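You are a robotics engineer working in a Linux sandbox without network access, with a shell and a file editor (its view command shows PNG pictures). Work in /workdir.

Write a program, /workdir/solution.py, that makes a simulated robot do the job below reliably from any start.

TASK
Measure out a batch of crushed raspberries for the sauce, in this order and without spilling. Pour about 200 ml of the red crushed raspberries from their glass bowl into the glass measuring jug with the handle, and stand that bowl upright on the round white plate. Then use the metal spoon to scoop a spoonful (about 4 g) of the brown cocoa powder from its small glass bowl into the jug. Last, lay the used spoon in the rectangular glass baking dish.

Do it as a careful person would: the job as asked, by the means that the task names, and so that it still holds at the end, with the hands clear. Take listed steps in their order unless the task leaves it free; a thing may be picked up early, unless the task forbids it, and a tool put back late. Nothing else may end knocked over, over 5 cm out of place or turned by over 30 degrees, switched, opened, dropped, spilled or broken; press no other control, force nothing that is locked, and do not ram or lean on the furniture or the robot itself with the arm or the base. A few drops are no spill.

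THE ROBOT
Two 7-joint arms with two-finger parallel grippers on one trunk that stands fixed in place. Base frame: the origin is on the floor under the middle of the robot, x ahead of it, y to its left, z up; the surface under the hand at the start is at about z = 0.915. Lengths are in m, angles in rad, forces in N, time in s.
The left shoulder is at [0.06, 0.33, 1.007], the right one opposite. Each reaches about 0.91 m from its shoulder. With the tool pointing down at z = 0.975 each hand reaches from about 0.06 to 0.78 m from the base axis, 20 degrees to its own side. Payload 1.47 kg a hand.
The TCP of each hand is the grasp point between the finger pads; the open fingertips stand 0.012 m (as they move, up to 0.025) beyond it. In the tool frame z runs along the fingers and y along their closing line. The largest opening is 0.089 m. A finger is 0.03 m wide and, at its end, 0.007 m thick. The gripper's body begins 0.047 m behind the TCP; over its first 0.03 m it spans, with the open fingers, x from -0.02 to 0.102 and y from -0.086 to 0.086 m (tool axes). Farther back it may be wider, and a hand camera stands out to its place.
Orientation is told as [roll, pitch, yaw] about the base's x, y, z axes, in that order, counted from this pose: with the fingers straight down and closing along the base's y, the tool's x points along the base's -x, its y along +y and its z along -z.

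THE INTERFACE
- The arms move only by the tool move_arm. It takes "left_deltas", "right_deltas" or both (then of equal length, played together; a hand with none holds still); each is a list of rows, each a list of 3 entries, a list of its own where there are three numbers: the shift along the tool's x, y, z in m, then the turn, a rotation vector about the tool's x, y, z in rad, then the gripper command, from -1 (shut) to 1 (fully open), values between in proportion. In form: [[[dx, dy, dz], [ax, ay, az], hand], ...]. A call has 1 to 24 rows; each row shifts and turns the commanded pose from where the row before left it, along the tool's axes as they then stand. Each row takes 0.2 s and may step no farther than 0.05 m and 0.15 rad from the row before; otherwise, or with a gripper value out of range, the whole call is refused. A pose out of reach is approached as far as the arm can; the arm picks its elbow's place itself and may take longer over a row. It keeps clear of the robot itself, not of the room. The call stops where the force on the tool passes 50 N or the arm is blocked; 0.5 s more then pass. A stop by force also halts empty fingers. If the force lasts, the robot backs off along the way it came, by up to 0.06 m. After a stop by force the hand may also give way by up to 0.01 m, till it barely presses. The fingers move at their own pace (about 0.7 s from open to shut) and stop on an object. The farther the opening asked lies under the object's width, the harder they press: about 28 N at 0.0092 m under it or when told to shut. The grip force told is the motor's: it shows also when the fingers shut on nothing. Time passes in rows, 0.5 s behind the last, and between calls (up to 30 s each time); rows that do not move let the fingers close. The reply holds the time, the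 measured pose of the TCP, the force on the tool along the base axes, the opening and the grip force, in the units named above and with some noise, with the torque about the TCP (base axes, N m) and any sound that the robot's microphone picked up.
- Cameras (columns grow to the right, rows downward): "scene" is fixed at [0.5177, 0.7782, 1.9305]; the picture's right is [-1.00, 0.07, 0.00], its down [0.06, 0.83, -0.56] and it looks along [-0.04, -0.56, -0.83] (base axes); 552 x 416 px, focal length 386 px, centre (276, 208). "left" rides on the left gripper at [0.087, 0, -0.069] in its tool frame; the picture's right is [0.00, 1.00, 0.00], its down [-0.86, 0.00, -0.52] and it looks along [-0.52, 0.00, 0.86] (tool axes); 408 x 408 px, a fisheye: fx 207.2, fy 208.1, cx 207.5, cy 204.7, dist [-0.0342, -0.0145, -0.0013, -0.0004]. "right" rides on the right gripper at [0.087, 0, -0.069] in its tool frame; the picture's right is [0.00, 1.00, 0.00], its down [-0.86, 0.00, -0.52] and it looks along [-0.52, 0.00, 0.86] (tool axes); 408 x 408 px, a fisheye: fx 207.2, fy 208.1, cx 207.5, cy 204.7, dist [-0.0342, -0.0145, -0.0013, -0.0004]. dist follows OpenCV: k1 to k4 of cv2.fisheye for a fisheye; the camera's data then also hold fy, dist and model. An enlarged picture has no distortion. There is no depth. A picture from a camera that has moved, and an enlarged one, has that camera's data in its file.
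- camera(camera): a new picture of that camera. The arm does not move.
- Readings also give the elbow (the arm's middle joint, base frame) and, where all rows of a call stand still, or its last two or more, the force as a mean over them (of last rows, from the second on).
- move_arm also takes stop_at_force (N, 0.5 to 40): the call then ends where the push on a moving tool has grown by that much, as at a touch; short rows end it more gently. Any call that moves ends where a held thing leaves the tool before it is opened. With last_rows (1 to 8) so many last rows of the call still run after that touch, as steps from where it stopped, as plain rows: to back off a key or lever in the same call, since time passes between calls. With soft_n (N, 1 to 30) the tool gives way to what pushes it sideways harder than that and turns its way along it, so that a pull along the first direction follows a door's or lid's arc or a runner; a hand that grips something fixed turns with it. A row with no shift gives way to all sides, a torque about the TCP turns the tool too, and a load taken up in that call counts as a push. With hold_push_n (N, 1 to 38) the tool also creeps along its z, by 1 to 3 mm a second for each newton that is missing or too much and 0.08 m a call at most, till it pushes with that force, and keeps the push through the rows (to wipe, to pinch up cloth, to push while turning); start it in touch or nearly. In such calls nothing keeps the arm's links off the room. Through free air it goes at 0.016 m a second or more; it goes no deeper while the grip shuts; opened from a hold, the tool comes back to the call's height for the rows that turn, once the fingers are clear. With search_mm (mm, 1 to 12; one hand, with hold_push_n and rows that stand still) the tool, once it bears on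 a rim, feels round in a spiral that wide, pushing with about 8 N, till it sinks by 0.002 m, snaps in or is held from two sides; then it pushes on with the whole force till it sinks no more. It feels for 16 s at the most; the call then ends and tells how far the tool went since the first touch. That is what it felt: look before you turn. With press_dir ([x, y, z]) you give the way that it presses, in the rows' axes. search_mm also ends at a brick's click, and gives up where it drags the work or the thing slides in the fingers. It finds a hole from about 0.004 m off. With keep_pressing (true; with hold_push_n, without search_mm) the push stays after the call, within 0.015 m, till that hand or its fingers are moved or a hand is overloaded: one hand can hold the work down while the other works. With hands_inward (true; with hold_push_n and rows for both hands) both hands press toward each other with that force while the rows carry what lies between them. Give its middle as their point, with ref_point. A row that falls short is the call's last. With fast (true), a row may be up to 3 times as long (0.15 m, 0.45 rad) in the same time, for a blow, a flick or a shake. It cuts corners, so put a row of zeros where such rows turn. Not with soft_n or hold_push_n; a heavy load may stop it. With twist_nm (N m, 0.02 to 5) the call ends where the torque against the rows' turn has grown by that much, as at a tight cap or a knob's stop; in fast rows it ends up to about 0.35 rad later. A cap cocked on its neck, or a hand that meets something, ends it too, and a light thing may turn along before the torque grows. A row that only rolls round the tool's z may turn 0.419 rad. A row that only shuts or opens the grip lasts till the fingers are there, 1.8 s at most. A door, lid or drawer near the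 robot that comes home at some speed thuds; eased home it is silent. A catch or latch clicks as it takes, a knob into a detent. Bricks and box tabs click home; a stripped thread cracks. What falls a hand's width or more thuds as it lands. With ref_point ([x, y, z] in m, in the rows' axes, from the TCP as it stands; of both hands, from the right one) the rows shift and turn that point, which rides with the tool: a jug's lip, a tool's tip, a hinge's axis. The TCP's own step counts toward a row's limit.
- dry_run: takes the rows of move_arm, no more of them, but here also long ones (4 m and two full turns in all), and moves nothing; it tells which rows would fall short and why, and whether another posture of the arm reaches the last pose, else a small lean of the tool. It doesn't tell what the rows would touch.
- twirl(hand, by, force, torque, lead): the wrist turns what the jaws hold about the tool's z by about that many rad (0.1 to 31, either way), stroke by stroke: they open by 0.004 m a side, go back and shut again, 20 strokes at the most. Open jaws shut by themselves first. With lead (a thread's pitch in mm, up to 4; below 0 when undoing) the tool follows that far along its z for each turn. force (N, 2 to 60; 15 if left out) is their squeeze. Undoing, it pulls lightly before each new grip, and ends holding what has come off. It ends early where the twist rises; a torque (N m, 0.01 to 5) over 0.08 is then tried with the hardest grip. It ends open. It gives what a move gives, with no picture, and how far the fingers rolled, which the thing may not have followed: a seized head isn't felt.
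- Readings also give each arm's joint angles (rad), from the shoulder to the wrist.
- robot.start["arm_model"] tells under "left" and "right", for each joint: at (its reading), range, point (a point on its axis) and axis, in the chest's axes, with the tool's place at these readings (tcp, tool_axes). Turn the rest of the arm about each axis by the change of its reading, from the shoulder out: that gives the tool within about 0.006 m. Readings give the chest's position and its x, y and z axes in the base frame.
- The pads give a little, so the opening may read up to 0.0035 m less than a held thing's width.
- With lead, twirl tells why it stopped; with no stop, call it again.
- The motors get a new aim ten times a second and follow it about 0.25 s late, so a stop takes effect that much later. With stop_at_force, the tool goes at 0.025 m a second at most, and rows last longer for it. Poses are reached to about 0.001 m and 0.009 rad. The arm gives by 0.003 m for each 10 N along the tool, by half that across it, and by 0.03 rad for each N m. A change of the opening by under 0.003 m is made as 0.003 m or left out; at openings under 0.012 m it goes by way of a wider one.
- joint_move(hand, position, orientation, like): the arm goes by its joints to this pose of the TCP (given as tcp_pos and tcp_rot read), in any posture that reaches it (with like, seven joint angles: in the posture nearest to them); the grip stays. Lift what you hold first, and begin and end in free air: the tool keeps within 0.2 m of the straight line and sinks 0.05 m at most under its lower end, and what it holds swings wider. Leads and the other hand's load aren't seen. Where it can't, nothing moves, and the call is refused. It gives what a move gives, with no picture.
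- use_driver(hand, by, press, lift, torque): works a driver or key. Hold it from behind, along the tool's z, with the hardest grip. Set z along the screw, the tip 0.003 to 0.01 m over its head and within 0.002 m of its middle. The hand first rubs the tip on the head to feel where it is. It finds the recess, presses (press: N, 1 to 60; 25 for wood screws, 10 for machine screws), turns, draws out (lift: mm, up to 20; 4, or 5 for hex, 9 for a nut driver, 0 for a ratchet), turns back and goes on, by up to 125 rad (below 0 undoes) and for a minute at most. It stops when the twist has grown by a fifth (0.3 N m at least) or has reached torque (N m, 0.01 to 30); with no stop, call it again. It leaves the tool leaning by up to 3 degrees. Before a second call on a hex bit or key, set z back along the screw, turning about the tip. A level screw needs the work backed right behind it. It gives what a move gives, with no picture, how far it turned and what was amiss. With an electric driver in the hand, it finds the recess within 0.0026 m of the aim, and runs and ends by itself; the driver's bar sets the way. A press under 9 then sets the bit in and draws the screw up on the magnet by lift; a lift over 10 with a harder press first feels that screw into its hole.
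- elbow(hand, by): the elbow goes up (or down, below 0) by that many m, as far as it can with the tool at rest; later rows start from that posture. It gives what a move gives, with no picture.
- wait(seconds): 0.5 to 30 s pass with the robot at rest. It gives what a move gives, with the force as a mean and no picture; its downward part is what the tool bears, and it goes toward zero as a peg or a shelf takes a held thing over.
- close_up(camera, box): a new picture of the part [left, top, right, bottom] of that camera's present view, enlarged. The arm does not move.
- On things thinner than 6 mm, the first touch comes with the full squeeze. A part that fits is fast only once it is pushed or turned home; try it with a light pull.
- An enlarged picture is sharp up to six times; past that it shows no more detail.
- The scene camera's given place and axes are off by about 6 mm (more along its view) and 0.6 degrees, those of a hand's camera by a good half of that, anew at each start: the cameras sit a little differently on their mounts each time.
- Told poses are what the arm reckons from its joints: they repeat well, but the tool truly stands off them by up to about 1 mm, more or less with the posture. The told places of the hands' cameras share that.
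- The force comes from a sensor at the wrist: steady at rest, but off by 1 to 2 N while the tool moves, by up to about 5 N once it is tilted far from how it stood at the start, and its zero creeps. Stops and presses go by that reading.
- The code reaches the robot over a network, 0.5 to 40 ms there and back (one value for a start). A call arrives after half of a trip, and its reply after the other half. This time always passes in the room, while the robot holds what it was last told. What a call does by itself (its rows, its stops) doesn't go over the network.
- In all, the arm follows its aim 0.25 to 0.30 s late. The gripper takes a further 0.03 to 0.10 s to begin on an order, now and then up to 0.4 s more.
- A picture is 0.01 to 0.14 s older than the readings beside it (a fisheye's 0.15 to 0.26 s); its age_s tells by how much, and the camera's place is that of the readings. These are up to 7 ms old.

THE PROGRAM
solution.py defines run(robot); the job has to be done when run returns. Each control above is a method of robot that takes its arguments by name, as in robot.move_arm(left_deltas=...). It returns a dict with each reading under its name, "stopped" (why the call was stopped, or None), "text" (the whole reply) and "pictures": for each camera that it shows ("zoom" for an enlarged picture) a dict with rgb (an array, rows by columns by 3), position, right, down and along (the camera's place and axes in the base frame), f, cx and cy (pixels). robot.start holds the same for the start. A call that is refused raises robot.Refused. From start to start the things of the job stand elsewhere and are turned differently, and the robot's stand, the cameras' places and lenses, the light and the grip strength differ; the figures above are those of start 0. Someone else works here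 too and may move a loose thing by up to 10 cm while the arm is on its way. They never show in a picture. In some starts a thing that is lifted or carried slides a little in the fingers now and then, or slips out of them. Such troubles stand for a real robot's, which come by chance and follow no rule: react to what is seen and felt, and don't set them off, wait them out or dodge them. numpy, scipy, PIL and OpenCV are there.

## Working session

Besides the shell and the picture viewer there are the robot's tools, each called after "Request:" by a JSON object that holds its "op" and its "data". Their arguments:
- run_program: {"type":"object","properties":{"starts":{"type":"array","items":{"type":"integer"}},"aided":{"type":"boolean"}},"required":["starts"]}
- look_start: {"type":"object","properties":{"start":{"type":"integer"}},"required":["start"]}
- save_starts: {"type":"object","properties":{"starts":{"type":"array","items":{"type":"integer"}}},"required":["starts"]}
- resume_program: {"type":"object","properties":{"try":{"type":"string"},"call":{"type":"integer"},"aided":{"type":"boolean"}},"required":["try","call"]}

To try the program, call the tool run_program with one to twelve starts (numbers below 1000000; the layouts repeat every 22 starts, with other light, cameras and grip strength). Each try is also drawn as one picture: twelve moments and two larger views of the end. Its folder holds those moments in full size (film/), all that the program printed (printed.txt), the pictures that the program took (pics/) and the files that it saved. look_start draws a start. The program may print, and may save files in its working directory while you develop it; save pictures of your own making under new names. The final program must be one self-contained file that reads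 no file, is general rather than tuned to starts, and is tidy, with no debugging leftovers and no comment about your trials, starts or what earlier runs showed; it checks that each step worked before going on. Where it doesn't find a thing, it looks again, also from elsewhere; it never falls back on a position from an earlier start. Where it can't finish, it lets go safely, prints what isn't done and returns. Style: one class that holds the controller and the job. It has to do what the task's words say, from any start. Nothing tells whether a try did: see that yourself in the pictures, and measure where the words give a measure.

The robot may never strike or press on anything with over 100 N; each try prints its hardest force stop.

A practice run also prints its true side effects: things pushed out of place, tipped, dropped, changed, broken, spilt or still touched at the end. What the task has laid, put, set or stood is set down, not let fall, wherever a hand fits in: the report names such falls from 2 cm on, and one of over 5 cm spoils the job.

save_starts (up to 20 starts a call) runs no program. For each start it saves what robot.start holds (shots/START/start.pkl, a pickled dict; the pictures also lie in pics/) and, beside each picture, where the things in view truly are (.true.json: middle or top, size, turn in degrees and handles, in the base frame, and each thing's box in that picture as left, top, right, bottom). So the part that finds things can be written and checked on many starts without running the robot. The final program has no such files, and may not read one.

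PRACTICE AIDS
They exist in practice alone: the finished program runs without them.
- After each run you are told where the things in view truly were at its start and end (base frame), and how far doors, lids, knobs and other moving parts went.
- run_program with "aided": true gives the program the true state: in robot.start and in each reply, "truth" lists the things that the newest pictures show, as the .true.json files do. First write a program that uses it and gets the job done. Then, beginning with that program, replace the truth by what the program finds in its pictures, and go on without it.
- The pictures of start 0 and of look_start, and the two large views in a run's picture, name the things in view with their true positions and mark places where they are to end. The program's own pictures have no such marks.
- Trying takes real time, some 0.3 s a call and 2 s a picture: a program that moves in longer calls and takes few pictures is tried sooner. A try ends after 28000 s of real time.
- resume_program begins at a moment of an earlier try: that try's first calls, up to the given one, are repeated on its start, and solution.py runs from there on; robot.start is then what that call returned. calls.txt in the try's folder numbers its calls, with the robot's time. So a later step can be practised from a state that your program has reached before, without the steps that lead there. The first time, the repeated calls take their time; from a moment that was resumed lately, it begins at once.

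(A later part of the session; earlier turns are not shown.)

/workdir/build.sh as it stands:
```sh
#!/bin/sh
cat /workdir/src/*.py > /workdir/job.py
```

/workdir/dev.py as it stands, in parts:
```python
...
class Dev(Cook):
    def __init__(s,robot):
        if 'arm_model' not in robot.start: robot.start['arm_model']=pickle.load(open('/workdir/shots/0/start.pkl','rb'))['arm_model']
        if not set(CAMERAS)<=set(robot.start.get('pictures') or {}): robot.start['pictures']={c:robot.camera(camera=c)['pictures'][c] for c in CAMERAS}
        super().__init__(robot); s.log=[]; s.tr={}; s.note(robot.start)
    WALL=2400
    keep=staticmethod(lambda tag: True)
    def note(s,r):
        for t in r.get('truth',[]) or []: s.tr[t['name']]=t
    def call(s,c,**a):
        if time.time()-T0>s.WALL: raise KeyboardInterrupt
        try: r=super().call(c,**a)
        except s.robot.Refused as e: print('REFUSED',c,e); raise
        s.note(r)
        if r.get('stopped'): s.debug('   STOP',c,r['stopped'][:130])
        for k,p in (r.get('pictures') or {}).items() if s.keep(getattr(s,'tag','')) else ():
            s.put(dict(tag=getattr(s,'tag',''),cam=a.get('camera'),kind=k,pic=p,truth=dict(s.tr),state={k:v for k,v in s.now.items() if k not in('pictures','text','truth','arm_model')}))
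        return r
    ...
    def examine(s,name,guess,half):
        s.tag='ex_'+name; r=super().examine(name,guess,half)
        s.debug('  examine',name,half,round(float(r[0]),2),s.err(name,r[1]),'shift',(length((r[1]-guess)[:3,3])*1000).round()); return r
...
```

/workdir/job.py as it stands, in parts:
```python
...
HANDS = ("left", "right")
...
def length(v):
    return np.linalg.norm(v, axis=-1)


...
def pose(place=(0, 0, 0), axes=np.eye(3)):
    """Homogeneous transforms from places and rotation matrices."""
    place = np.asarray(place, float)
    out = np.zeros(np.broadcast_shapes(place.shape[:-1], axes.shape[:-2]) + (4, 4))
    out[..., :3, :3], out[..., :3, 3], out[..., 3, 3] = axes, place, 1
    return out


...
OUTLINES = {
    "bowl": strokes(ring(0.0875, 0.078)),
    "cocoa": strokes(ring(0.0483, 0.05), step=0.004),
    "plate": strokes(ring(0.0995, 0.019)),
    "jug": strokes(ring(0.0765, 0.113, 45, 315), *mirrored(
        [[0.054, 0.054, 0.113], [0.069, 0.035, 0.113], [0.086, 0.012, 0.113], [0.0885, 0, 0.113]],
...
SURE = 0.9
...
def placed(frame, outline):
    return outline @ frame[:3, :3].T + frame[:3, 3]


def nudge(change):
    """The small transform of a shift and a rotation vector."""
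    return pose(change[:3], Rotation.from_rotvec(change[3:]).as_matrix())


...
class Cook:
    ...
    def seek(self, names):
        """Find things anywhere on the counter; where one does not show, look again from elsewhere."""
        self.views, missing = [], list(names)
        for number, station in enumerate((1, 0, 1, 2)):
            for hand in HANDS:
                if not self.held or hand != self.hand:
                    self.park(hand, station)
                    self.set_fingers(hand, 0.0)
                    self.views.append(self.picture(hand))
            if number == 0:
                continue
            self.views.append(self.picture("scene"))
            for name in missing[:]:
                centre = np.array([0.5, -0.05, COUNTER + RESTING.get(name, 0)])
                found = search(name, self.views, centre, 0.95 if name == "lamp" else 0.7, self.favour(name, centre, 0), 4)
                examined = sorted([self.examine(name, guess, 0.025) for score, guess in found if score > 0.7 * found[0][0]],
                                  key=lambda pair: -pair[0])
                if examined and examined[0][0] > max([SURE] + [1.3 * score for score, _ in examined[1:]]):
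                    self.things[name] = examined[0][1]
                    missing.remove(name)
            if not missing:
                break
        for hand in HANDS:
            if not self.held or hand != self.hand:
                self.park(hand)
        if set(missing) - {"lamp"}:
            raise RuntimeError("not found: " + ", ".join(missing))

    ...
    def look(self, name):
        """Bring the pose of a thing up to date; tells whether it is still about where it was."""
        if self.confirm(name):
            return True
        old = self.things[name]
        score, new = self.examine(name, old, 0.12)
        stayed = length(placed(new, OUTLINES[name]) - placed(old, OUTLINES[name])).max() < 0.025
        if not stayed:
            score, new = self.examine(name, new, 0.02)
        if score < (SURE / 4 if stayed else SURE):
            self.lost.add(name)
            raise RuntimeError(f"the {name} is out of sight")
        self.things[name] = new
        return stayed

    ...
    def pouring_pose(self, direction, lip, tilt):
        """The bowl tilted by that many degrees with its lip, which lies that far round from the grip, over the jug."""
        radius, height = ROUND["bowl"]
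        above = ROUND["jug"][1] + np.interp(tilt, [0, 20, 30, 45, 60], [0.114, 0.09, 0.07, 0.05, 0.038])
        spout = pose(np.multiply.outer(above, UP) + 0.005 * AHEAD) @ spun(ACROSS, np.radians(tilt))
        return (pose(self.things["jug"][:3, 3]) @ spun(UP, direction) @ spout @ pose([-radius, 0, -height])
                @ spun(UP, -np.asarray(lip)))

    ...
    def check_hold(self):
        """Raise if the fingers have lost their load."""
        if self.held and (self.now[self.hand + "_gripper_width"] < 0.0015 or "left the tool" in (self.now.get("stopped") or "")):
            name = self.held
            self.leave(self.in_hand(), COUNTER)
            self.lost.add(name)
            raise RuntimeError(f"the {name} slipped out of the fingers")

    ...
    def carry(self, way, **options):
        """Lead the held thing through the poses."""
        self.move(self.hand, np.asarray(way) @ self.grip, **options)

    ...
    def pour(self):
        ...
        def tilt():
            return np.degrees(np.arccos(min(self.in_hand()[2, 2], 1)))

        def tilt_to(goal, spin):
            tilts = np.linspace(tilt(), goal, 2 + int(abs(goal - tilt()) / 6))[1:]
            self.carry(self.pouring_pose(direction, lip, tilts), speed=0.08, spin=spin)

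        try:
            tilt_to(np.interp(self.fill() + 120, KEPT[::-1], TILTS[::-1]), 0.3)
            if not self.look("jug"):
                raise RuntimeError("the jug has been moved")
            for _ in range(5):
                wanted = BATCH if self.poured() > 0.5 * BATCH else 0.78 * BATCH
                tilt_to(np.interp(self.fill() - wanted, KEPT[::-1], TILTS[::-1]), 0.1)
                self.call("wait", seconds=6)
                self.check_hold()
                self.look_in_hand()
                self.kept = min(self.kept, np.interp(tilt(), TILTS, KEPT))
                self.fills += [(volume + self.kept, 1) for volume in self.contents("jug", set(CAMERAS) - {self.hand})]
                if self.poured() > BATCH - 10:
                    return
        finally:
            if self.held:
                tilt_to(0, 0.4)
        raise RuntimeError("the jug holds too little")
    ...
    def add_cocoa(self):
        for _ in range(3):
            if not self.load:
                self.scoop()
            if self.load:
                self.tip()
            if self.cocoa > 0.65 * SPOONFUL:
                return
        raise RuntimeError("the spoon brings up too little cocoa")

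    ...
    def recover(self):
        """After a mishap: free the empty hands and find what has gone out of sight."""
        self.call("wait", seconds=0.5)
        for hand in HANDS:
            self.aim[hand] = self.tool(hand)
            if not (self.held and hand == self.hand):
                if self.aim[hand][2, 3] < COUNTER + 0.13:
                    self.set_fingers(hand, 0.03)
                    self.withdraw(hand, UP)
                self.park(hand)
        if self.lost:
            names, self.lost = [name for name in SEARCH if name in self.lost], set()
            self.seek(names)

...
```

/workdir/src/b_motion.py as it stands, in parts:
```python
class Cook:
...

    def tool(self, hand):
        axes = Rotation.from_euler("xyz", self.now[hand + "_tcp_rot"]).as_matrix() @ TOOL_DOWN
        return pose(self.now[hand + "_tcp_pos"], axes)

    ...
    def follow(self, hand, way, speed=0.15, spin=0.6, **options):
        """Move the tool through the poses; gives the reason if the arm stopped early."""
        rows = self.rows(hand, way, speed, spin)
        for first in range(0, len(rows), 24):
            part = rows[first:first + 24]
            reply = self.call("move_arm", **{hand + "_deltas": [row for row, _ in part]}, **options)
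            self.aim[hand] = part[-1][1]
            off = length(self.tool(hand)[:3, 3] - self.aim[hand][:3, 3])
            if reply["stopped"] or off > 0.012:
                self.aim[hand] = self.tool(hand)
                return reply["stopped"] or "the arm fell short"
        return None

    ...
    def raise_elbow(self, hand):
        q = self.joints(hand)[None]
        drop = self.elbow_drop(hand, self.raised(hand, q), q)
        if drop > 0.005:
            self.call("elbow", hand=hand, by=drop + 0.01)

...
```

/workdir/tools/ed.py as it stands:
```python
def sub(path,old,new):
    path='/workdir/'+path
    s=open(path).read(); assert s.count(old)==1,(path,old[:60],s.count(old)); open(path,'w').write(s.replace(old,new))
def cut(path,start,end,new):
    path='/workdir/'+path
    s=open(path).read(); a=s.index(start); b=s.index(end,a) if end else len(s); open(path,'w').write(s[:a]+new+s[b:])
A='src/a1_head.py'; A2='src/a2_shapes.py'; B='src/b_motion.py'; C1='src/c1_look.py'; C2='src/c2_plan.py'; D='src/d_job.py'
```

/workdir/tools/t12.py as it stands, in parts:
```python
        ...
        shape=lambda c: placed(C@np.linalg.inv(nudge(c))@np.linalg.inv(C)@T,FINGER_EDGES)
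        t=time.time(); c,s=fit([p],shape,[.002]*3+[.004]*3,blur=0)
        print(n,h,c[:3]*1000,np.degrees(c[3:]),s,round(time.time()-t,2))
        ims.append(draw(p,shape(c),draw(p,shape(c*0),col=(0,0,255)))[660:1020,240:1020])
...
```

```bash
cd /workdir/tools; cat > e3.py <<'EOF'
from ed import *
sub(B,'''    def tool(self, hand):''','''    def act(self, control, **arguments):
        """Call a control that takes time; gives the reason if it stopped early or was broken off."""
        refusal = None
        for _ in range(4):
            try:
                reply = self.call("wait", seconds=0.5) if refusal else self.call(control, **arguments)
                return refusal or reply["stopped"]
            except self.robot.Refused as error:
                refusal = refusal or str(error)
        raise RuntimeError(refusal)

    def tool(self, hand):''')
sub(B,'''            reply = self.call("move_arm", **{hand + "_deltas": [row for row, _ in part]}, **options)''',
      '''            stopped = self.act("move_arm", **{hand + "_deltas": [row for row, _ in part]}, **options)''')
sub(B,'''            if reply["stopped"] or off > 0.012:
                self.aim[hand] = self.tool(hand)
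                return reply["stopped"] or "the arm fell short"''','''            if stopped or off > 0.012:
                self.aim[hand] = self.tool(hand)
                return stopped or "the arm fell short"''')
sub(B,'self.call("elbow"','self.act("elbow"')
sub(C1,'''        for number, station in enumerate((1, 0, 1, 2)):
            for hand in HANDS:
''','''        for number, stations in enumerate(((1, 1), (0, 0), (0, 1), (1, 0), (2, 2))):
            for hand, station in zip(HANDS, stations):
''')
cut(C1,'''        old = self.things[name]
        score, new = self.examine(name, old, 0.12)''','''        if score < (SURE / 4''','''        old = self.things[name]
        score, new = self.examine(name, old, 0.12)
        if apart(name, old, new) > 0.018:
            score, new = self.examine(name, new, 0.02)
        stayed = apart(name, old, new) < 0.018
''')
sub(A2,'''def nudge(change):''','''def apart(name, one, other):
    """How far the outline of a thing lies, on average, from itself at another pose."""
    return length(placed(one, OUTLINES[name]) - placed(other, OUTLINES[name])).mean()


def nudge(change):''')
cut(D,'        def tilt_to(goal, spin):','        try:','''        def tilt_to(goal, spin):
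            tilts = np.linspace(tilt(), goal, 2 + int(abs(goal - tilt()) / 6))[1:]
            for part in np.array_split(tilts, 1 + int(np.radians(abs(goal - tilt())) / spin / 2.5)):
                self.carry(self.pouring_pose(direction, lip, part), speed=0.08, spin=spin)

''')
sub(D,'''                self.call("wait", seconds=6)
                self.check_hold()
''','''                for _ in range(3):
                    self.act("wait", seconds=1.5)
                    self.check_hold()
''')
sub(D,'self.call("wait", seconds=0.5)','self.act("wait", seconds=0.5)')
EOF
python e3.py; cd ..; ./build.sh; python - <<'EOF'
s=open('/workdir/dev.py').read()
s=s.replace("        try: r=super().call(c,**a)","        t=time.time()\n        try: r=super().call(c,**a)").replace("        s.note(r)\n        if r.get('stopped')","        s.note(r); print(c,getattr(s,'tag',''),s.now['clock'],round(time.time()-t,1),file=open('wall.txt','a'))\n        if r.get('stopped')").replace("WALL=2400","WALL=4000")
open('/workdir/dev.py','w').write(s)
EOF
cd tools; python sim.py 2 4
```

```text
2 bL sR tip1 []  calls 58 clock 105 shorts 0 twist 1.3 cpu 9
4 bL sR sL tip0 []  calls 79 clock 146 shorts 0 twist 1.0 cpu 10
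```

Request:
{"op": "run_program", "data": {"starts": [308,310,312,313,316,318], "aided": true}}

```text
start 308: the program ran to its end; ended at 274 s after 195 calls; force stops 0; side effects: none; picture: runs/034_start308/film.png
truly, at the start (base frame, m): empty glass bowl middle [0.483, 0.183, 0.955], turned 89.0 degrees; glass measuring jug middle [0.384, -0.058, 0.972], turned 85.0 degrees; side plate middle [0.758, 0.149, 0.925], turned 93.0 degrees; spoon middle [0.477, -0.284, 0.924], turned -81.0 degrees; small bowl of cocoa middle [0.631, -0.032, 0.94], turned -6.0 degrees; glass baking dish middle [0.478, 0.482, 0.941], turned -5.0 degrees
truly, at the end (base frame, m): empty glass bowl middle [0.764, 0.152, 0.961], turned 134.0 degrees; glass measuring jug middle [0.384, -0.058, 0.972], turned 85.0 degrees; side plate middle [0.758, 0.149, 0.925], turned 93.0 degrees; spoon middle [0.48, 0.479, 0.929], turned -4.0 degrees; small bowl of cocoa middle [0.631, -0.029, 0.94], turned -4.0 degrees; glass baking dish middle [0.478, 0.482, 0.941], turned -5.0 degrees
truly, parts that move: baking drawer slides from 0 (shut) to 390 (open) mm: 0 at the start, 0 to 0 on the way, 0 at the end; bowl drawer slides from 0 (shut) to 390 (open) mm: 0 at the start, 0 to 0 on the way, 0 at the end; work lamp button slides from 0 (shut) to 2 (open) mm: -0 at the start, -0 to -0 on the way, -0 at the end
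Done: the jug holds about 197 ml of raspberries and 4.1 g of cocoa.

start 310: the program ran to its end; ended at 262 s after 220 calls; force stops 0; side effects: none; picture: runs/034_start310/film.png
truly, at the start (base frame, m): empty glass bowl middle [0.308, 0.099, 0.955], turned 15.0 degrees; glass measuring jug middle [0.38, -0.127, 0.972], turned 90.0 degrees; side plate middle [0.746, 0.011, 0.925], turned 175.0 degrees; spoon middle [0.492, -0.349, 0.924], turned 58.0 degrees; small bowl of cocoa middle [0.532, -0.118, 0.94], turned -100.0 degrees; glass baking dish middle [0.561, 0.39, 0.941], turned 174.0 degrees
truly, at the end (base frame, m): empty glass bowl middle [0.747, 0.007, 0.961], turned 102.0 degrees; glass measuring jug middle [0.38, -0.127, 0.972], turned 90.0 degrees; side plate middle [0.746, 0.011, 0.925], turned 175.0 degrees; spoon middle [0.557, 0.387, 0.929], turned -5.0 degrees; small bowl of cocoa middle [0.532, -0.122, 0.94], turned -104.0 degrees; glass baking dish middle [0.561, 0.39, 0.941], turned 174.0 degrees; rechargeable work lamp middle [0.675, -0.464, 1.146], turned 90.0 degrees
truly, parts that move: work lamp button slides from 0 (shut) to 2 (open) mm: -0 at the start, -0 to -0 on the way, -0 at the end
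Done: the jug holds about 209 ml of raspberries and 3.9 g of cocoa.

start 312: the program ran to its end; ended at 430 s after 373 calls; force stops 0; side effects: dessert spoon was dropped, not set down; spoon was let fall 15 cm into its place; picture: runs/034_start312/film.png
truly, at the start (base frame, m): empty glass bowl middle [0.458, 0.311, 0.955], turned -84.0 degrees; glass measuring jug middle [0.38, 0.073, 0.972], turned 90.0 degrees; side plate middle [0.757, 0.259, 0.925], turned -55.0 degrees; spoon middle [0.348, -0.242, 0.924], turned 165.0 degrees; small bowl of cocoa middle [0.55, 0.07, 0.94], turned 180.0 degrees; glass baking dish middle [0.45, 0.55, 0.941], turned 180.0 degrees
truly, at the end (base frame, m): empty glass bowl middle [0.759, 0.256, 0.961], turned -68.0 degrees; glass measuring jug middle [0.38, 0.073, 0.972], turned 90.0 degrees; side plate middle [0.757, 0.259, 0.925], turned -55.0 degrees; spoon middle [0.497, 0.049, 0.924], turned 81.0 degrees; small bowl of cocoa middle [0.551, 0.07, 0.94], turned -180.0 degrees; glass baking dish middle [0.45, 0.55, 0.941], turned 180.0 degrees
truly, parts that move: work lamp button slides from 0 (shut) to 2 (open) mm: -0 at the start, -0 to -0 on the way, -0 at the end
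Stopped: the spoon is out of reach. Not done: adding the cocoa, laying the spoon in the dish.

start 313: the program ran to its end; ended at 374 s after 261 calls; force stops 0; side effects: none; picture: runs/034_start313/film.png
truly, at the start (base frame, m): empty glass bowl middle [0.45, 0.019, 0.955], turned 7.0 degrees; glass measuring jug middle [0.534, -0.229, 0.972], turned -10.0 degrees; side plate middle [0.856, -0.019, 0.925], turned 54.0 degrees; spoon middle [0.441, -0.442, 0.924], turned -125.0 degrees; small bowl of cocoa middle [0.647, -0.392, 0.94], turned 10.0 degrees; glass baking dish middle [0.54, 0.294, 0.941], turned -2.0 degrees
truly, at the end (base frame, m): empty glass bowl middle [0.857, -0.018, 0.961], turned 67.0 degrees; glass measuring jug middle [0.534, -0.229, 0.972], turned -10.0 degrees; side plate middle [0.856, -0.019, 0.925], turned 54.0 degrees; spoon middle [0.543, 0.293, 0.929], turned 11.0 degrees; small bowl of cocoa middle [0.647, -0.392, 0.94], turned 9.0 degrees; glass baking dish middle [0.54, 0.294, 0.941], turned -2.0 degrees
truly, parts that move: bowl drawer slides from 0 (shut) to 390 (open) mm: 0 at the start, 0 to 0 on the way, 0 at the end; work lamp button slides from 0 (shut) to 2 (open) mm: -0 at the start, -0 to -0 on the way, -0 at the end
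Done: the jug holds about 201 ml of raspberries and 3.8 g of cocoa.

start 316: the program ran to its end; ended at 389 s after 290 calls; force stops 0; side effects: none; picture: runs/034_start316/film.png
truly, at the start (base frame, m): empty glass bowl middle [0.55, 0.05, 0.955], turned 90.0 degrees; glass measuring jug middle [0.463, -0.261, 0.972], turned -120.0 degrees; side plate middle [0.806, 0.001, 0.925], turned 91.0 degrees; spoon middle [0.628, -0.439, 0.924], turned -89.0 degrees; small bowl of cocoa middle [0.685, -0.254, 0.94], turned -82.0 degrees; glass baking dish middle [0.491, 0.365, 0.941], turned 88.0 degrees
truly, at the end (base frame, m): empty glass bowl middle [0.809, -0.002, 0.961], turned 17.0 degrees; glass measuring jug middle [0.463, -0.261, 0.972], turned -120.0 degrees; side plate middle [0.806, 0.001, 0.925], turned 91.0 degrees; spoon middle [0.473, 0.375, 0.929], turned 120.0 degrees; small bowl of cocoa middle [0.681, -0.247, 0.94], turned -80.0 degrees; glass baking dish middle [0.491, 0.365, 0.941], turned 88.0 degrees
truly, parts that move: baking drawer slides from 0 (shut) to 390 (open) mm: 0 at the start, 0 to 0 on the way, 0 at the end; bowl drawer slides from 0 (shut) to 390 (open) mm: 0 at the start, 0 to 0 on the way, 0 at the end; work lamp button slides from 0 (shut) to 2 (open) mm: -0 at the start, -0 to -0 on the way, -0 at the end
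Done: the jug holds about 199 ml of raspberries and 3.2 g of cocoa.

start 318: the program ran to its end; ended at 383 s after 262 calls; force stops 0; side effects: none; picture: runs/034_start318/film.png
truly, at the start (base frame, m): empty glass bowl middle [0.495, -0.354, 0.955], turned 45.0 degrees; glass measuring jug middle [0.32, -0.5, 0.972], turned 45.0 degrees; side plate middle [0.643, -0.516, 0.925], turned 45.0 degrees; spoon middle [0.13, -0.618, 0.924], turned -162.0 degrees; small bowl of cocoa middle [0.451, -0.583, 0.94], turned -45.0 degrees; glass baking dish middle [0.707, -0.212, 0.941], turned 135.0 degrees
truly, at the end (base frame, m): empty glass bowl middle [0.649, -0.512, 0.961], turned -122.0 degrees; glass measuring jug middle [0.32, -0.5, 0.972], turned 45.0 degrees; side plate middle [0.643, -0.516, 0.925], turned 45.0 degrees; spoon middle [0.715, -0.204, 0.929], turned -27.0 degrees; small bowl of cocoa middle [0.454, -0.579, 0.94], turned -43.0 degrees; glass baking dish middle [0.707, -0.212, 0.941], turned 135.0 degrees; colander middle [0.622, 0.481, 0.992], turned 45.0 degrees
truly, parts that move: baking drawer slides from 0 (shut) to 390 (open) mm: 0 at the start, 0 to 0 on the way, 0 at the end; bowl drawer slides from 0 (shut) to 390 (open) mm: 0 at the start, 0 to 0 on the way, 0 at the end; work lamp button slides from 0 (shut) to 2 (open) mm: -0 at the start, -0 to -0 on the way, -0 at the end
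Done: the jug holds about 196 ml of raspberries and 4.0 g of cocoa.
```

```bash
cd /workdir; ls; wc -l src/*.py job.py; ls runs | tail -20
```

```text
__pycache__
build.sh
dev.py
job.py
kin.py
lib.py
old
pics
runs
shots
solution.py
src
start0
tools
view
   163 src/a1_head.py
   283 src/a2_shapes.py
   293 src/b_motion.py
   253 src/c1_look.py
   177 src/c2_plan.py
   328 src/d_job.py
  1497 job.py
  2994 total
032_start272
032_start278
033_start286
033_start287
033_start288
033_start289
033_start290
033_start291
033_start292
033_start293
033_start294
033_start295
033_start296
033_start297
034_start308
034_start310
034_start312
034_start313
034_start316
034_start318
```

```bash
cd /workdir; cat src/a1_head.py src/a2_shapes.py
```

```text
"""Pour 200 ml of raspberries into the jug, add a spoonful of cocoa, and put bowl and spoon away."""
from collections import namedtuple

import cv2
import numpy as np
from scipy import fft, ndimage
from scipy.spatial.transform import Rotation

HANDS = ("left", "right")
CAMERAS = HANDS + ("scene",)
AHEAD, ACROSS, UP = np.eye(3)
COMPASS = np.radians(np.arange(0, 360, 15))
TOOL_DOWN = np.diag([-1.0, 1.0, -1.0])
COUNTER = 0.915
SIDE_ROOM = 0.92
BATCH, SPOONFUL = 200.0, 4.0

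# Postures from which a hand's camera looks across the counter, down on its own side, and farther out.
LOOKOUTS = np.array([[-1.31, -0.39, 0, 1.9, 1.25, 2.19, -1.7], [0.37, -1.11, 0.07, 2.17, -0.65, 1.47, 0.62],
                     [-0.23, -1.11, 0.07, 2.17, -0.65, 1.47, 0.62]])

# Sizes of the round things: radius and height of the rim.
ROUND = {"bowl": (0.0875, 0.079), "jug": (0.076, 0.115), "cocoa": (0.048, 0.051), "plate": (0.099, 0.020)}
DISH_HALF, DISH_FLOOR, DISH_HEIGHT = np.array([0.195, 0.12]), np.array([0.145, 0.095]), 0.052

# Balls (x, y, z, radius in the thing's own frame) that cover the lamp, the bowl and the spoon.
BALLS = {"lamp": np.array([[0, 0, -0.04, 0.09], [-0.04, 0.02, 0.43, 0.05], [-0.085, 0.08, 0.425, 0.07]]
                          + [[0, 0, z, 0.03] for z in np.arange(0.06, 0.45, 0.045)]),
         "bowl": np.array([[0.06 * np.cos(a), 0.06 * np.sin(a), 0.052, 0.028] for a in COMPASS[::3]]
                          + [[0.035 * np.cos(a), 0.035 * np.sin(a), 0.025, 0.026] for a in COMPASS[::6]]),
         "spoon": np.array([[0.085, 0, 0.002, 0.011], [0.06, 0.009, 0, 0.011], [0.06, -0.009, 0, 0.011],
                            [-0.05, 0, -0.004, 0.006], [-0.09, 0, -0.006, 0.006]])}
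SPOON_TIP, SPOON_HEAD = np.array([0.095, 0, 0.003]), np.array([0.063, 0, 0.003])
# How high the origin of a thing lies over what it rests on, and how high the floors of plate and dish lie.
RESTING = {"spoon": 0.009}
FLOORS = {"plate": 0.006, "dish": 0.007}
# Half the length and width of the patch of counter that a thing leaves bare.
FOOTPRINTS = {"bowl": (0.105, 0.105), "spoon": (0.12, 0.04)}
# For each thing that is picked up: the fingers' opening before the grip, the least and the most that they read
# with a sound grip, and how far back along their approach they hover and take the last look.
PINCH = {"bowl": (0.03, 0.003, 0.011, 0.075, 0.048), "spoon": (0.025, 0.005, 0.014, 0.07, 0.025)}

# The hand's camera in the tool frame: place, and the picture's right, down and view axes as columns.
LENS = np.array([0.0875, 0.0, -0.0694])
LENS_AXES = np.array([[0.0, -0.8566, -0.516], [1.0, 0.0, 0.0], [0.0, -0.516, 0.8566]])

# Balls (x, y, z, radius in the tool frame) that cover the gripper's body, its camera and the wrist.
HAND_BALLS = np.array([[0, y, -0.067, 0.022] for y in (-0.05, -0.025, 0, 0.025, 0.05)]
                      + [[0, y, -0.11, 0.038] for y in (-0.025, 0.025)]
                      + [[-0.035, 0, -0.115, 0.026], [0.087, 0, -0.076, 0.028], [0.05, 0, -0.11, 0.018],
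                         [0, 0, -0.16, 0.045], [0, 0, -0.21, 0.05], [0, 0, -0.26, 0.058]])

# For the vessels: a level, the radius there, how the radius grows with the level, and the ml up to that level.
GAUGES = {"bowl": (0.0313, 0.0733, 0.55, 350), "jug": (0.0325, 0.057, 0.36, 203)}
# The ml of thick puree that stay in the bowl at these tilts (degrees).
TILTS, KEPT = np.array([[22, 30, 36, 40, 44, 47, 52, 55, 58, 65, 75], [720, 494, 364, 296, 240, 205, 157, 133, 113, 76, 40]])
# A heap of cocoa on the spoon weighs this many g times the square of its area in square cm.
HEAP_WEIGHT = 0.048
# The ways to pour: in which direction, and how far round the rim from the grip.
POURS = np.array([[direction, lip] for lip in np.radians([180, 155, -155, 130, -130]) for direction in COMPASS])

# A choice of ways for a carried thing: its poses (ways x steps), a cost for each way, what the fingers and the
# thing may touch on them, and whether the thing has to stay level on its way there.
Stage = namedtuple("Stage", "ways cost touching level")


def length(v):
    return np.linalg.norm(v, axis=-1)


def unit(v):
    v = np.asarray(v, float)
    return v / np.maximum(length(v), 1e-12)[..., None]


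def heading(angle):
    """Level unit vectors at these angles from the base's x."""
    return np.stack([np.cos(angle), np.sin(angle), np.zeros_like(angle, float)], -1)


def bearing(v):
    return np.arctan2(v[..., 1], v[..., 0])


def wrap(angle):
    return (angle + np.pi) % (2 * np.pi) - np.pi


def turn(axis, angle):
    """Rotation matrices about an axis; both may be arrays."""
    vector = unit(axis) * np.asarray(angle, float)[..., None]
    return Rotation.from_rotvec(vector.reshape(-1, 3)).as_matrix().reshape(vector.shape + (3,))


def turn_vector(matrix):
    return Rotation.from_matrix(matrix.reshape(-1, 3, 3)).as_rotvec().reshape(matrix.shape[:-1])


def pose(place=(0, 0, 0), axes=np.eye(3)):
    """Homogeneous transforms from places and rotation matrices."""
    place = np.asarray(place, float)
    out = np.zeros(np.broadcast_shapes(place.shape[:-1], axes.shape[:-2]) + (4, 4))
    out[..., :3, :3], out[..., :3, 3], out[..., 3, 3] = axes, place, 1
    return out


def spun(axis, angle):
    return pose(axes=turn(axis, angle))


def moved(frame, points):
    """Points given in a frame, expressed in that frame's parent."""
    return np.asarray(points) @ np.swapaxes(frame[..., :3, :3], -1, -2) + (
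        frame[..., None, :3, 3] if np.ndim(points) > 1 else frame[..., :3, 3])


def between(a, b, share):
    """The pose that lies this share of the way from a to b."""
    vector = turn_vector(b[..., :3, :3] @ np.swapaxes(a[..., :3, :3], -1, -2))
    return pose(a[..., :3, 3] + share * (b[..., :3, 3] - a[..., :3, 3]),
                turn(vector, share * length(vector)) @ a[..., :3, :3])


def tool_axes(along, closing):
    along = unit(along)
    closing = unit(closing - along * np.sum(closing * along, -1)[..., None])
    return np.stack([np.cross(closing, along), closing, along], -1)


def project(picture, points):
    """Pixels at which points of the base frame appear."""
    offset = np.asarray(points, float) - picture["position"]
    x, y, z = offset @ picture["right"], offset @ picture["down"], offset @ picture["along"]
    if picture.get("model") == "fisheye":
        radius = np.hypot(x, y) + 1e-12
        angle = np.minimum(np.arctan2(radius, z), 1.4)
        scale = angle * np.polyval([*picture["dist"][::-1], 1], angle ** 2) / radius
    else:
        scale = 1 / np.maximum(z, 1e-4)
    return np.stack([picture["cx"] + picture["f"] * x * scale,
                     picture["cy"] + picture.get("fy", picture["f"]) * y * scale], -1)


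def rays(picture, pixels):
    pixels = np.asarray(pixels, float)
    x = (pixels[..., 0] - picture["cx"]) / picture["f"]
    y = (pixels[..., 1] - picture["cy"]) / picture.get("fy", picture["f"])
    z = np.ones_like(x)
    if picture.get("model") == "fisheye":
        bent = np.clip(np.hypot(x, y), 1e-9, 1.2)
        angle = bent
        for _ in range(10):
            angle = bent / np.polyval([*picture["dist"][::-1], 1], angle ** 2)
        z = np.hypot(x, y) / np.tan(angle)
    return unit(x[..., None] * picture["right"] + y[..., None] * picture["down"] + z[..., None] * picture["along"])


def on_level(picture, pixels, height):
    """Where the rays of these pixels meet a level plane."""
    ray = rays(picture, pixels)
    return picture["position"] + ray * ((height - picture["position"][2]) / np.minimum(ray[..., 2], -1e-3))[..., None]



def strokes(*lines, step=0.005):
    """Short straight pieces (pieces x 2 x 3) along lines that are given by their corners."""
    pieces = []
    for corners in map(np.array, lines):
        run = np.r_[0, np.cumsum(length(np.diff(corners, axis=0)))]
        marks = np.linspace(0, run[-1], 1 + max(1, round(run[-1] / step)))
        points = np.stack([np.interp(marks, run, column) for column in corners.T], 1)
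        pieces.append(np.stack([points[:-1], points[1:]], 1))
    return np.concatenate(pieces)


def ring(radius, height, first=0, last=360):
    return radius * heading(np.radians(np.linspace(first, last, 91))) + height * UP


def mirrored(*lines):
    return [np.array(line) * [1, side, 1] for line in lines for side in (1, -1)]


# The edges by which each thing is known, in its own frame.
DISH_EDGE = np.array([[0, 0.117, 0.05], [0.138, 0.117, 0.05], [0.155, 0.110, 0.05], [0.166, 0.096, 0.05],
                      [0.172, 0.080, 0.05], [0.189, 0.063, 0.05], [0.192, 0.052, 0.05], [0.192, 0, 0.05]])
SPOON_EDGE = np.array([[-94, 0, -7], [-92, 4.5, -7], [-85, 6, -7], [-60, 5.5, -5], [-20, 4.3, 1], [20, 3.2, 7],
                       [30, 3.5, 6], [34, 7, 4], [39, 13, 4], [48, 17.5, 4], [60, 19.3, 4], [72, 18, 4], [83, 14, 4],
                       [91, 8, 4], [95, 0, 4]]) / 1000
OUTLINES = {
    "bowl": strokes(ring(0.0875, 0.078)),
    "cocoa": strokes(ring(0.0483, 0.05), step=0.004),
    "plate": strokes(ring(0.0995, 0.019)),
    "jug": strokes(ring(0.0765, 0.113, 45, 315), *mirrored(
        [[0.054, 0.054, 0.113], [0.069, 0.035, 0.113], [0.086, 0.012, 0.113], [0.0885, 0, 0.113]],
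        [[-0.08, 0.006, 0.103], [-0.114, 0.006, 0.103], [-0.124, 0.006, 0.09], [-0.12, 0.006, 0.045]])),
    "dish": strokes(*mirrored(DISH_EDGE, DISH_EDGE * [-1, 1, 1], [[0.168, 0, 0.05], [0.168, 0.07, 0.05]],
                              [[-0.168, 0, 0.05], [-0.168, 0.07, 0.05]]), step=0.008),
    "spoon": strokes(*mirrored(SPOON_EDGE), step=0.004),
    "lamp": strokes(ring(0.07, 0.012), [[0, 0, 0.03], [0, 0, 0.39], [-0.015, 0.009, 0.425], [-0.07, 0.04, 0.447]],
                    [[-0.049, 0.06, 0.449], [-0.102, 0.043, 0.45], [-0.12, 0.10, 0.402], [-0.068, 0.116, 0.40],
                     [-0.049, 0.06, 0.449]], step=0.008)}
# Lines in or round each thing, with weights for a ground map's layers: the last two are roughness and colour.
GROUND = {"plate": [(strokes(ring(0.03, 0), ring(0.07, 0)), [0, 0, -1, -1])],
          "lamp": [(strokes(ring(0.045, 0)), [0, 0, -0.5, -1])],
          "dish": [(strokes(*mirrored([[-0.12, 0.02, 0], [0.12, 0.02, 0]], [[-0.12, 0.07, 0], [0.12, 0.07, 0]])), [0, 0, -1, -1]),
                   (OUTLINES["dish"], [0, 0, 0, -0.5])],
          "spoon": [(strokes(*mirrored([[-0.125, 0, 0], [-0.108, 0, 0], [-0.1, 0.022, 0], [0.015, 0.022, 0],
                                        [0.05, 0.036, 0], [0.09, 0.032, 0], [0.11, 0, 0], [0.125, 0, 0]])), [0, 0, -2, -2]),
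                    (strokes(*mirrored([[0.04, 0.006, 0], [0.06, 0.014, 0], [0.085, 0.008, 0]], [[0.045, 0.002, 0], [0.08, 0.004, 0]]),
                             step=0.003), [0, 0, 1.8, -1])]}
# Long things must show both their parts, so that a mere straight edge does not pass for them.
PARTS = {"spoon": lambda x: x > 0.03, "dish": lambda x: np.abs(x) > 0.138}
# The height at which each thing's outline is sought, and at which turns (degrees).
SEARCH = {"bowl": (0.078, [0]), "cocoa": (0.05, [0]), "plate": (0.019, [0]), "jug": (0.113, range(0, 360, 15)),
          "lamp": (0.012, [0]), "dish": (0.05, range(0, 180, 4)), "spoon": (0.002, range(0, 360, 6))}
PLAIN = ("bowl", "cocoa", "plate")
MAP_STEP = 0.003
# The score from which a thing counts as seen.
SURE = 0.9
# Colour, height and radius of what lies in the bowls.
CONTENTS = {"bowl": ("red", 0.028, 0.045), "cocoa": ("brown", 0.026, 0.03)}
# The edges of the fully open fingers as their own camera sees them, in the tool frame.
FINGER_EDGES = strokes(*mirrored([[-0.015, 0.0445, -0.026], [-0.015, 0.0445, 0.0105], [0.015, 0.0445, 0.0105],
                                  [0.015, 0.0515, 0.0105], [0.015, 0.0535, -0.006]]), step=0.002)


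def placed(frame, outline):
    return outline @ frame[:3, :3].T + frame[:3, 3]


def apart(name, one, other):
    """How far the outline of a thing lies, on average, from itself at another pose."""
    return length(placed(one, OUTLINES[name]) - placed(other, OUTLINES[name])).mean()


def nudge(change):
    """The small transform of a shift and a rotation vector."""
    return pose(change[:3], Rotation.from_rotvec(change[3:]).as_matrix())


def slide(change):
    """The transform of a shift along x and y and a turn about z."""
    return nudge([*change[:2], 0, 0, 0, change[2]])


def camera_pose(picture):
    return pose(picture["position"], np.transpose([picture["right"], picture["down"], picture["along"]]))


def sample(image, pixels):
    """The picture's values at these pixels, zero outside it."""
    flat = np.clip(np.reshape(pixels, (len(pixels), -1, 2)), -9, 9999).astype(np.float32) - 0.5
    return cv2.remap(image, flat, None, cv2.INTER_LINEAR).reshape(pixels.shape[:-1] + image.shape[2:])


def smooth(image, pixels):
    return cv2.GaussianBlur(image, (0, 0), pixels)


def grain(picture):
    """Edge directions as vectors at the doubled angle; faint edges count nearly as much as strong ones."""
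    if "grain" not in picture:
        light = smooth(np.log(picture["rgb"].astype(np.float32) + 30), 0.7)
        x, y = (cv2.Sobel(light, cv2.CV_32F, *order, scale=1 / 8) for order in ((1, 0), (0, 1)))
        power = (x * x + y * y).mean(2)
        floor = 4 * np.quantile(smooth(power, 1)[picture["rgb"].max(2) > 25], 0.3) + 1e-6
        vectors = smooth(np.dstack([(x * x - y * y).mean(2), (2 * x * y).mean(2)]), 0.9)
        picture["grain"] = vectors / (smooth(power, 2.5) + 0.5 * smooth(power, 0.9) + floor)[..., None] * 1.5
        picture["grain"][hidden(picture)] = 0
    return picture["grain"]


def hidden(picture):
    """Where the picture may show no more than the robot and what it holds."""
    if "hidden" not in picture:
        rows, columns = picture["rgb"].shape[:2]
        x, y = np.meshgrid(*[np.linspace(0, size, size // 3) for size in (columns, rows)])
        ray = rays(picture, np.dstack([x, y]))
        balls = np.concatenate([picture.get(key, np.zeros((0, 4))) for key in ("arms", "load")])
        offset = balls[:, :3] - picture["position"]
        mask = (ray @ offset.T > np.sqrt(np.maximum(length(offset) ** 2 - balls[:, 3] ** 2, 0))).any(2)
        if picture.get("opening") is not None:
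            ray = ray @ camera_pose(picture)[:3, :3] @ LENS_AXES.T
            side, ahead = np.moveaxis(LENS[1:] + ray[..., 1:] * ((LENS[0] - 0.015) / np.maximum(-ray[..., :1], 1e-3)), 2, 0)
            out = np.abs(side) - picture["opening"] / 2
            mask |= (ahead < -0.035) | ((ahead < 0.031) & (out > -0.001 - 0.15 * picture["opening"]) & (out < 0.014 + 0.3 * (0.025 - ahead)))
        picture["hidden"] = cv2.resize(mask.astype(np.float32), (columns, rows)) > 0.5
    return picture["hidden"]


def doubled(normals):
    x, y = np.moveaxis(normals, -1, 0)
    return np.stack([x * x - y * y, 2 * x * y], -1)


def crossing(picture, outline):
    """The middle of each piece in the picture, and its normal there."""
    ends = project(picture, outline)
    return ends.mean(-2), unit(ends[..., 1, ::-1] - ends[..., 0, ::-1]) * [1, -1]


def edges(picture, pixels, normals):
    """How well the picture's edges at these pixels agree with the normals."""
    return np.sum(sample(grain(picture), pixels) * doubled(normals), -1)


def fit(pictures, shape, spread, blur=0.0018, response=edges):
    """The change, within some spreads of zero, at which shape(change) lies best on the pictures' edges.

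    Gives that change and the mean response along the shape for each picture.
    """
    random, spread = np.random.default_rng(0), np.array(spread, float)
    best = np.zeros(len(spread))
    for share in (1, 0.25):
        outlines = np.array([shape((best + 0.01 * step) * spread) for step in np.eye(len(best) + 1)[:, 1:]])
        profiles = []
        for picture in pictures:
            middles, normals = crossing(picture, outlines)
            slopes = 100 * np.sum((middles[1:] - middles[0]) * normals[0], -1)
            scale = picture["f"] / length(outlines[0].mean((0, 1)) - picture["position"])
            least = max(blur * scale, picture.get("doubt", 0) * picture["f"], 0.5)
            reach = min(3 * share * np.quantile(length(slopes.T), 0.8) + 3 * least, 250)
            offsets = np.linspace(-reach, reach, 161)
            table = response(picture, middles[0, :, None] + offsets[:, None] * normals[0, :, None], normals[0, :, None])
            profiles.append((table, slopes * 80 / reach, least * 80 / reach))

        def merits(trials, width):
            out = []
            for table, slopes, least in profiles:
                soft = ndimage.gaussian_filter1d(table, max(least, 0.25 * np.median(length(slopes.T * width))))
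                at = np.clip(80 + trials @ slopes, 0, 159.99)
                rows, low = np.arange(len(table)), at.astype(int)
                out.append((soft[rows, low] * (low + 1 - at) + soft[rows, low + 1] * (at - low)).mean(1))
            return np.array(out)

        step, width = np.zeros(len(best)), share * np.eye(len(best))
        for count in (1500, 500, 400, 300, 300, 300):
            trials = step + random.normal(size=(count, len(best))) @ width.T
            merit = merits(trials, np.sqrt(np.sum(width ** 2, 1)) / 2).sum(0) - 0.004 * np.sum((best + trials) ** 2, 1)
            elite = trials[np.argsort(-merit)[:20]]
            step = elite[:6].mean(0)
            width = np.linalg.cholesky(np.atleast_2d(np.cov(elite.T)) + 0.08 * width @ width.T)
        best = best + step
    return best * spread, merits(step[None], 0)[:, 0]


def tint(picture, colour):
    """Per pixel, from 0 to 1: how surely it shows raspberries ("red") or cocoa ("brown")."""
    if colour not in picture:
        red, green, blue = np.moveaxis(smooth(picture["rgb"].astype(np.float32), 0.6), 2, 0)
        warm = np.clip(((red - np.minimum(green, blue)) / (red + 20) - 0.17) / 0.2, 0, 1)
        yellow = (green - blue) / np.maximum(red - blue, 1)
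        picture["red"] = warm * np.clip((0.2 - yellow) / 0.1, 0, 1)
        picture["brown"] = warm ** 2 * np.clip((0.25 - np.abs(yellow - 0.45)) / 0.08, 0, 1)
    return picture[colour]


def red_edges(picture, pixels, normals):
    """How sharply the raspberries' colour ends at these pixels."""
    return np.abs(sample(tint(picture, "red"), pixels + normals) - sample(tint(picture, "red"), pixels - normals))


def patch(mask, seat):
    """The solid piece of a mask that covers most of the seat, if any covers a fair part of it."""
    labels, _ = ndimage.label(ndimage.binary_opening(mask, iterations=5))
    covered = np.bincount(labels[seat], minlength=2)[1:]
    return (labels == 1 + covered.argmax()) & (covered.max() > 0.03 * seat.sum())


def level_grid(centre, count, step, height):
    x, y = np.meshgrid(*[np.arange(-count, count + 1) * step] * 2)
    return np.dstack([centre[0] + x, centre[1] + y, np.full_like(x, height)])


def clutter(picture):
    """Two values per pixel, from 0 to 1: how rough or dark it is beside the plain counter, and how colourful."""
    if "clutter" not in picture:
        rgb = smooth(picture["rgb"].astype(np.float32), 0.7)
        pale = np.median(rgb[rgb.mean(2) >= np.quantile(rgb.mean(2), 0.75)], 0)
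        shade = np.log((rgb + 10) / (pale + 10))
        light = shade.mean(2)
        rough = np.maximum((-light - 0.5) / 0.3, (np.hypot(*np.gradient(light)) - 0.02) / 0.05)
        colourful = cv2.dilate((np.ptp(shade, axis=2) - 0.25) / 0.2, np.ones((3, 3)))
        picture["clutter"] = np.clip(np.dstack([rough, colourful]), 0, 1) * ~hidden(picture)[..., None]
    return picture["clutter"]


def ground_map(picture, centre, count, height):
    """The picture's edge directions and its clutter, laid onto a level plane."""
    pixels = project(picture, level_grid(centre, count, MAP_STEP, height)).astype(np.float32)
    seen = sample(grain(picture), pixels)
    angle = np.arctan2(seen[..., 1], seen[..., 0]) / 2
    normal = np.dstack([np.cos(angle), np.sin(angle)])
    turned = np.dstack([np.sum(np.gradient(pixels, axis=axis) * normal, 2) for axis in (1, 0)])
    directions = doubled(unit(turned)) * np.minimum(length(seen), 1.2)[..., None]
    return np.dstack([directions, sample(clutter(picture), pixels)]).astype(np.float32)


def stencils(name, yaw, size):
    """What a ground map shows of a thing at its origin, turned by the yaw: one pattern for each of its parts."""
    out = np.zeros((1 + (name in PARTS), size, size, 4), np.float32)
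    outline = OUTLINES[name][np.abs(OUTLINES[name][..., 2] - SEARCH[name][0]).max(1) < 0.011]
    for pieces, weights in [(outline, None)] + GROUND.get(name, []):
        part = PARTS.get(name, np.zeros_like)(pieces[:, 0, 0]).astype(int)
        pieces = placed(spun(UP, yaw), pieces)[..., :2]
        if weights is None:
            weights = np.c_[-doubled(unit(pieces[:, 1] - pieces[:, 0])), np.zeros((len(part), 2))]
        column, row = np.round(pieces.mean(1) / MAP_STEP).astype(int).T
        np.add.at(out, (part, row, column), weights / np.bincount(part)[part, None])
    return out


def search(name, pictures, centre, half, bonus=None, most=1):
    """Scores and poses of a thing that stands at the centre's level and within half of it, best first."""
    height, yaws = SEARCH[name]
    rim, count = int((length(OUTLINES[name][..., :2]).max() + 0.035) / MAP_STEP), int(half / MAP_STEP)
    size = (fft.next_fast_len(2 * (count + rim) + 1, real=True),) * 2
    maps = [fft.rfft2(ground_map(picture, centre, count + rim, centre[2] + height), size, (0, 1)) for picture in pictures]
    places = level_grid(centre, count, MAP_STEP, centre[2])
    best, best_yaw = np.zeros((2,) + places.shape[:2])
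    for yaw in np.radians(yaws):
        total, patterns = 0, fft.rfft2(stencils(name, yaw, size[0]), axes=(1, 2)).conj()
        for picture, seen in zip(pictures, maps):
            parts = fft.irfft2(np.einsum("ijk,pijk->pij", seen, patterns), size)
            parts[1:] -= 0.9 * (name == "spoon")
            parts = np.clip(parts[:, rim:rim + len(best), rim:rim + len(best)], 0, 1.2)
            match = parts.prod(0) ** (1.5 / len(parts))
            slack = 1 + 2 * int(picture["doubt"] * length(picture["position"] - centre) / MAP_STEP + 0.8)
            total = total + smooth(cv2.dilate(match, np.ones((slack, slack))), 0.2 * slack)
        best_yaw[total > best] = yaw
        best = np.maximum(best, total)
    if name in CONTENTS:
        colour, level, radius = CONTENTS[name]
        shown = [sample(tint(picture, colour), project(picture, places + level * UP)) for picture in pictures]
        best *= 0.1 + smooth(np.max(shown, 0), 0.6 * radius / MAP_STEP)
    if bonus:
        best *= bonus(places)
    found = []
    for _ in range(most):
        at = np.unravel_index(best.argmax(), best.shape)
        found.append((best[at], pose(places[at], turn(UP, best_yaw[at]))))
        best[length(places - places[at]) < 0.05] = -1
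    return found
```

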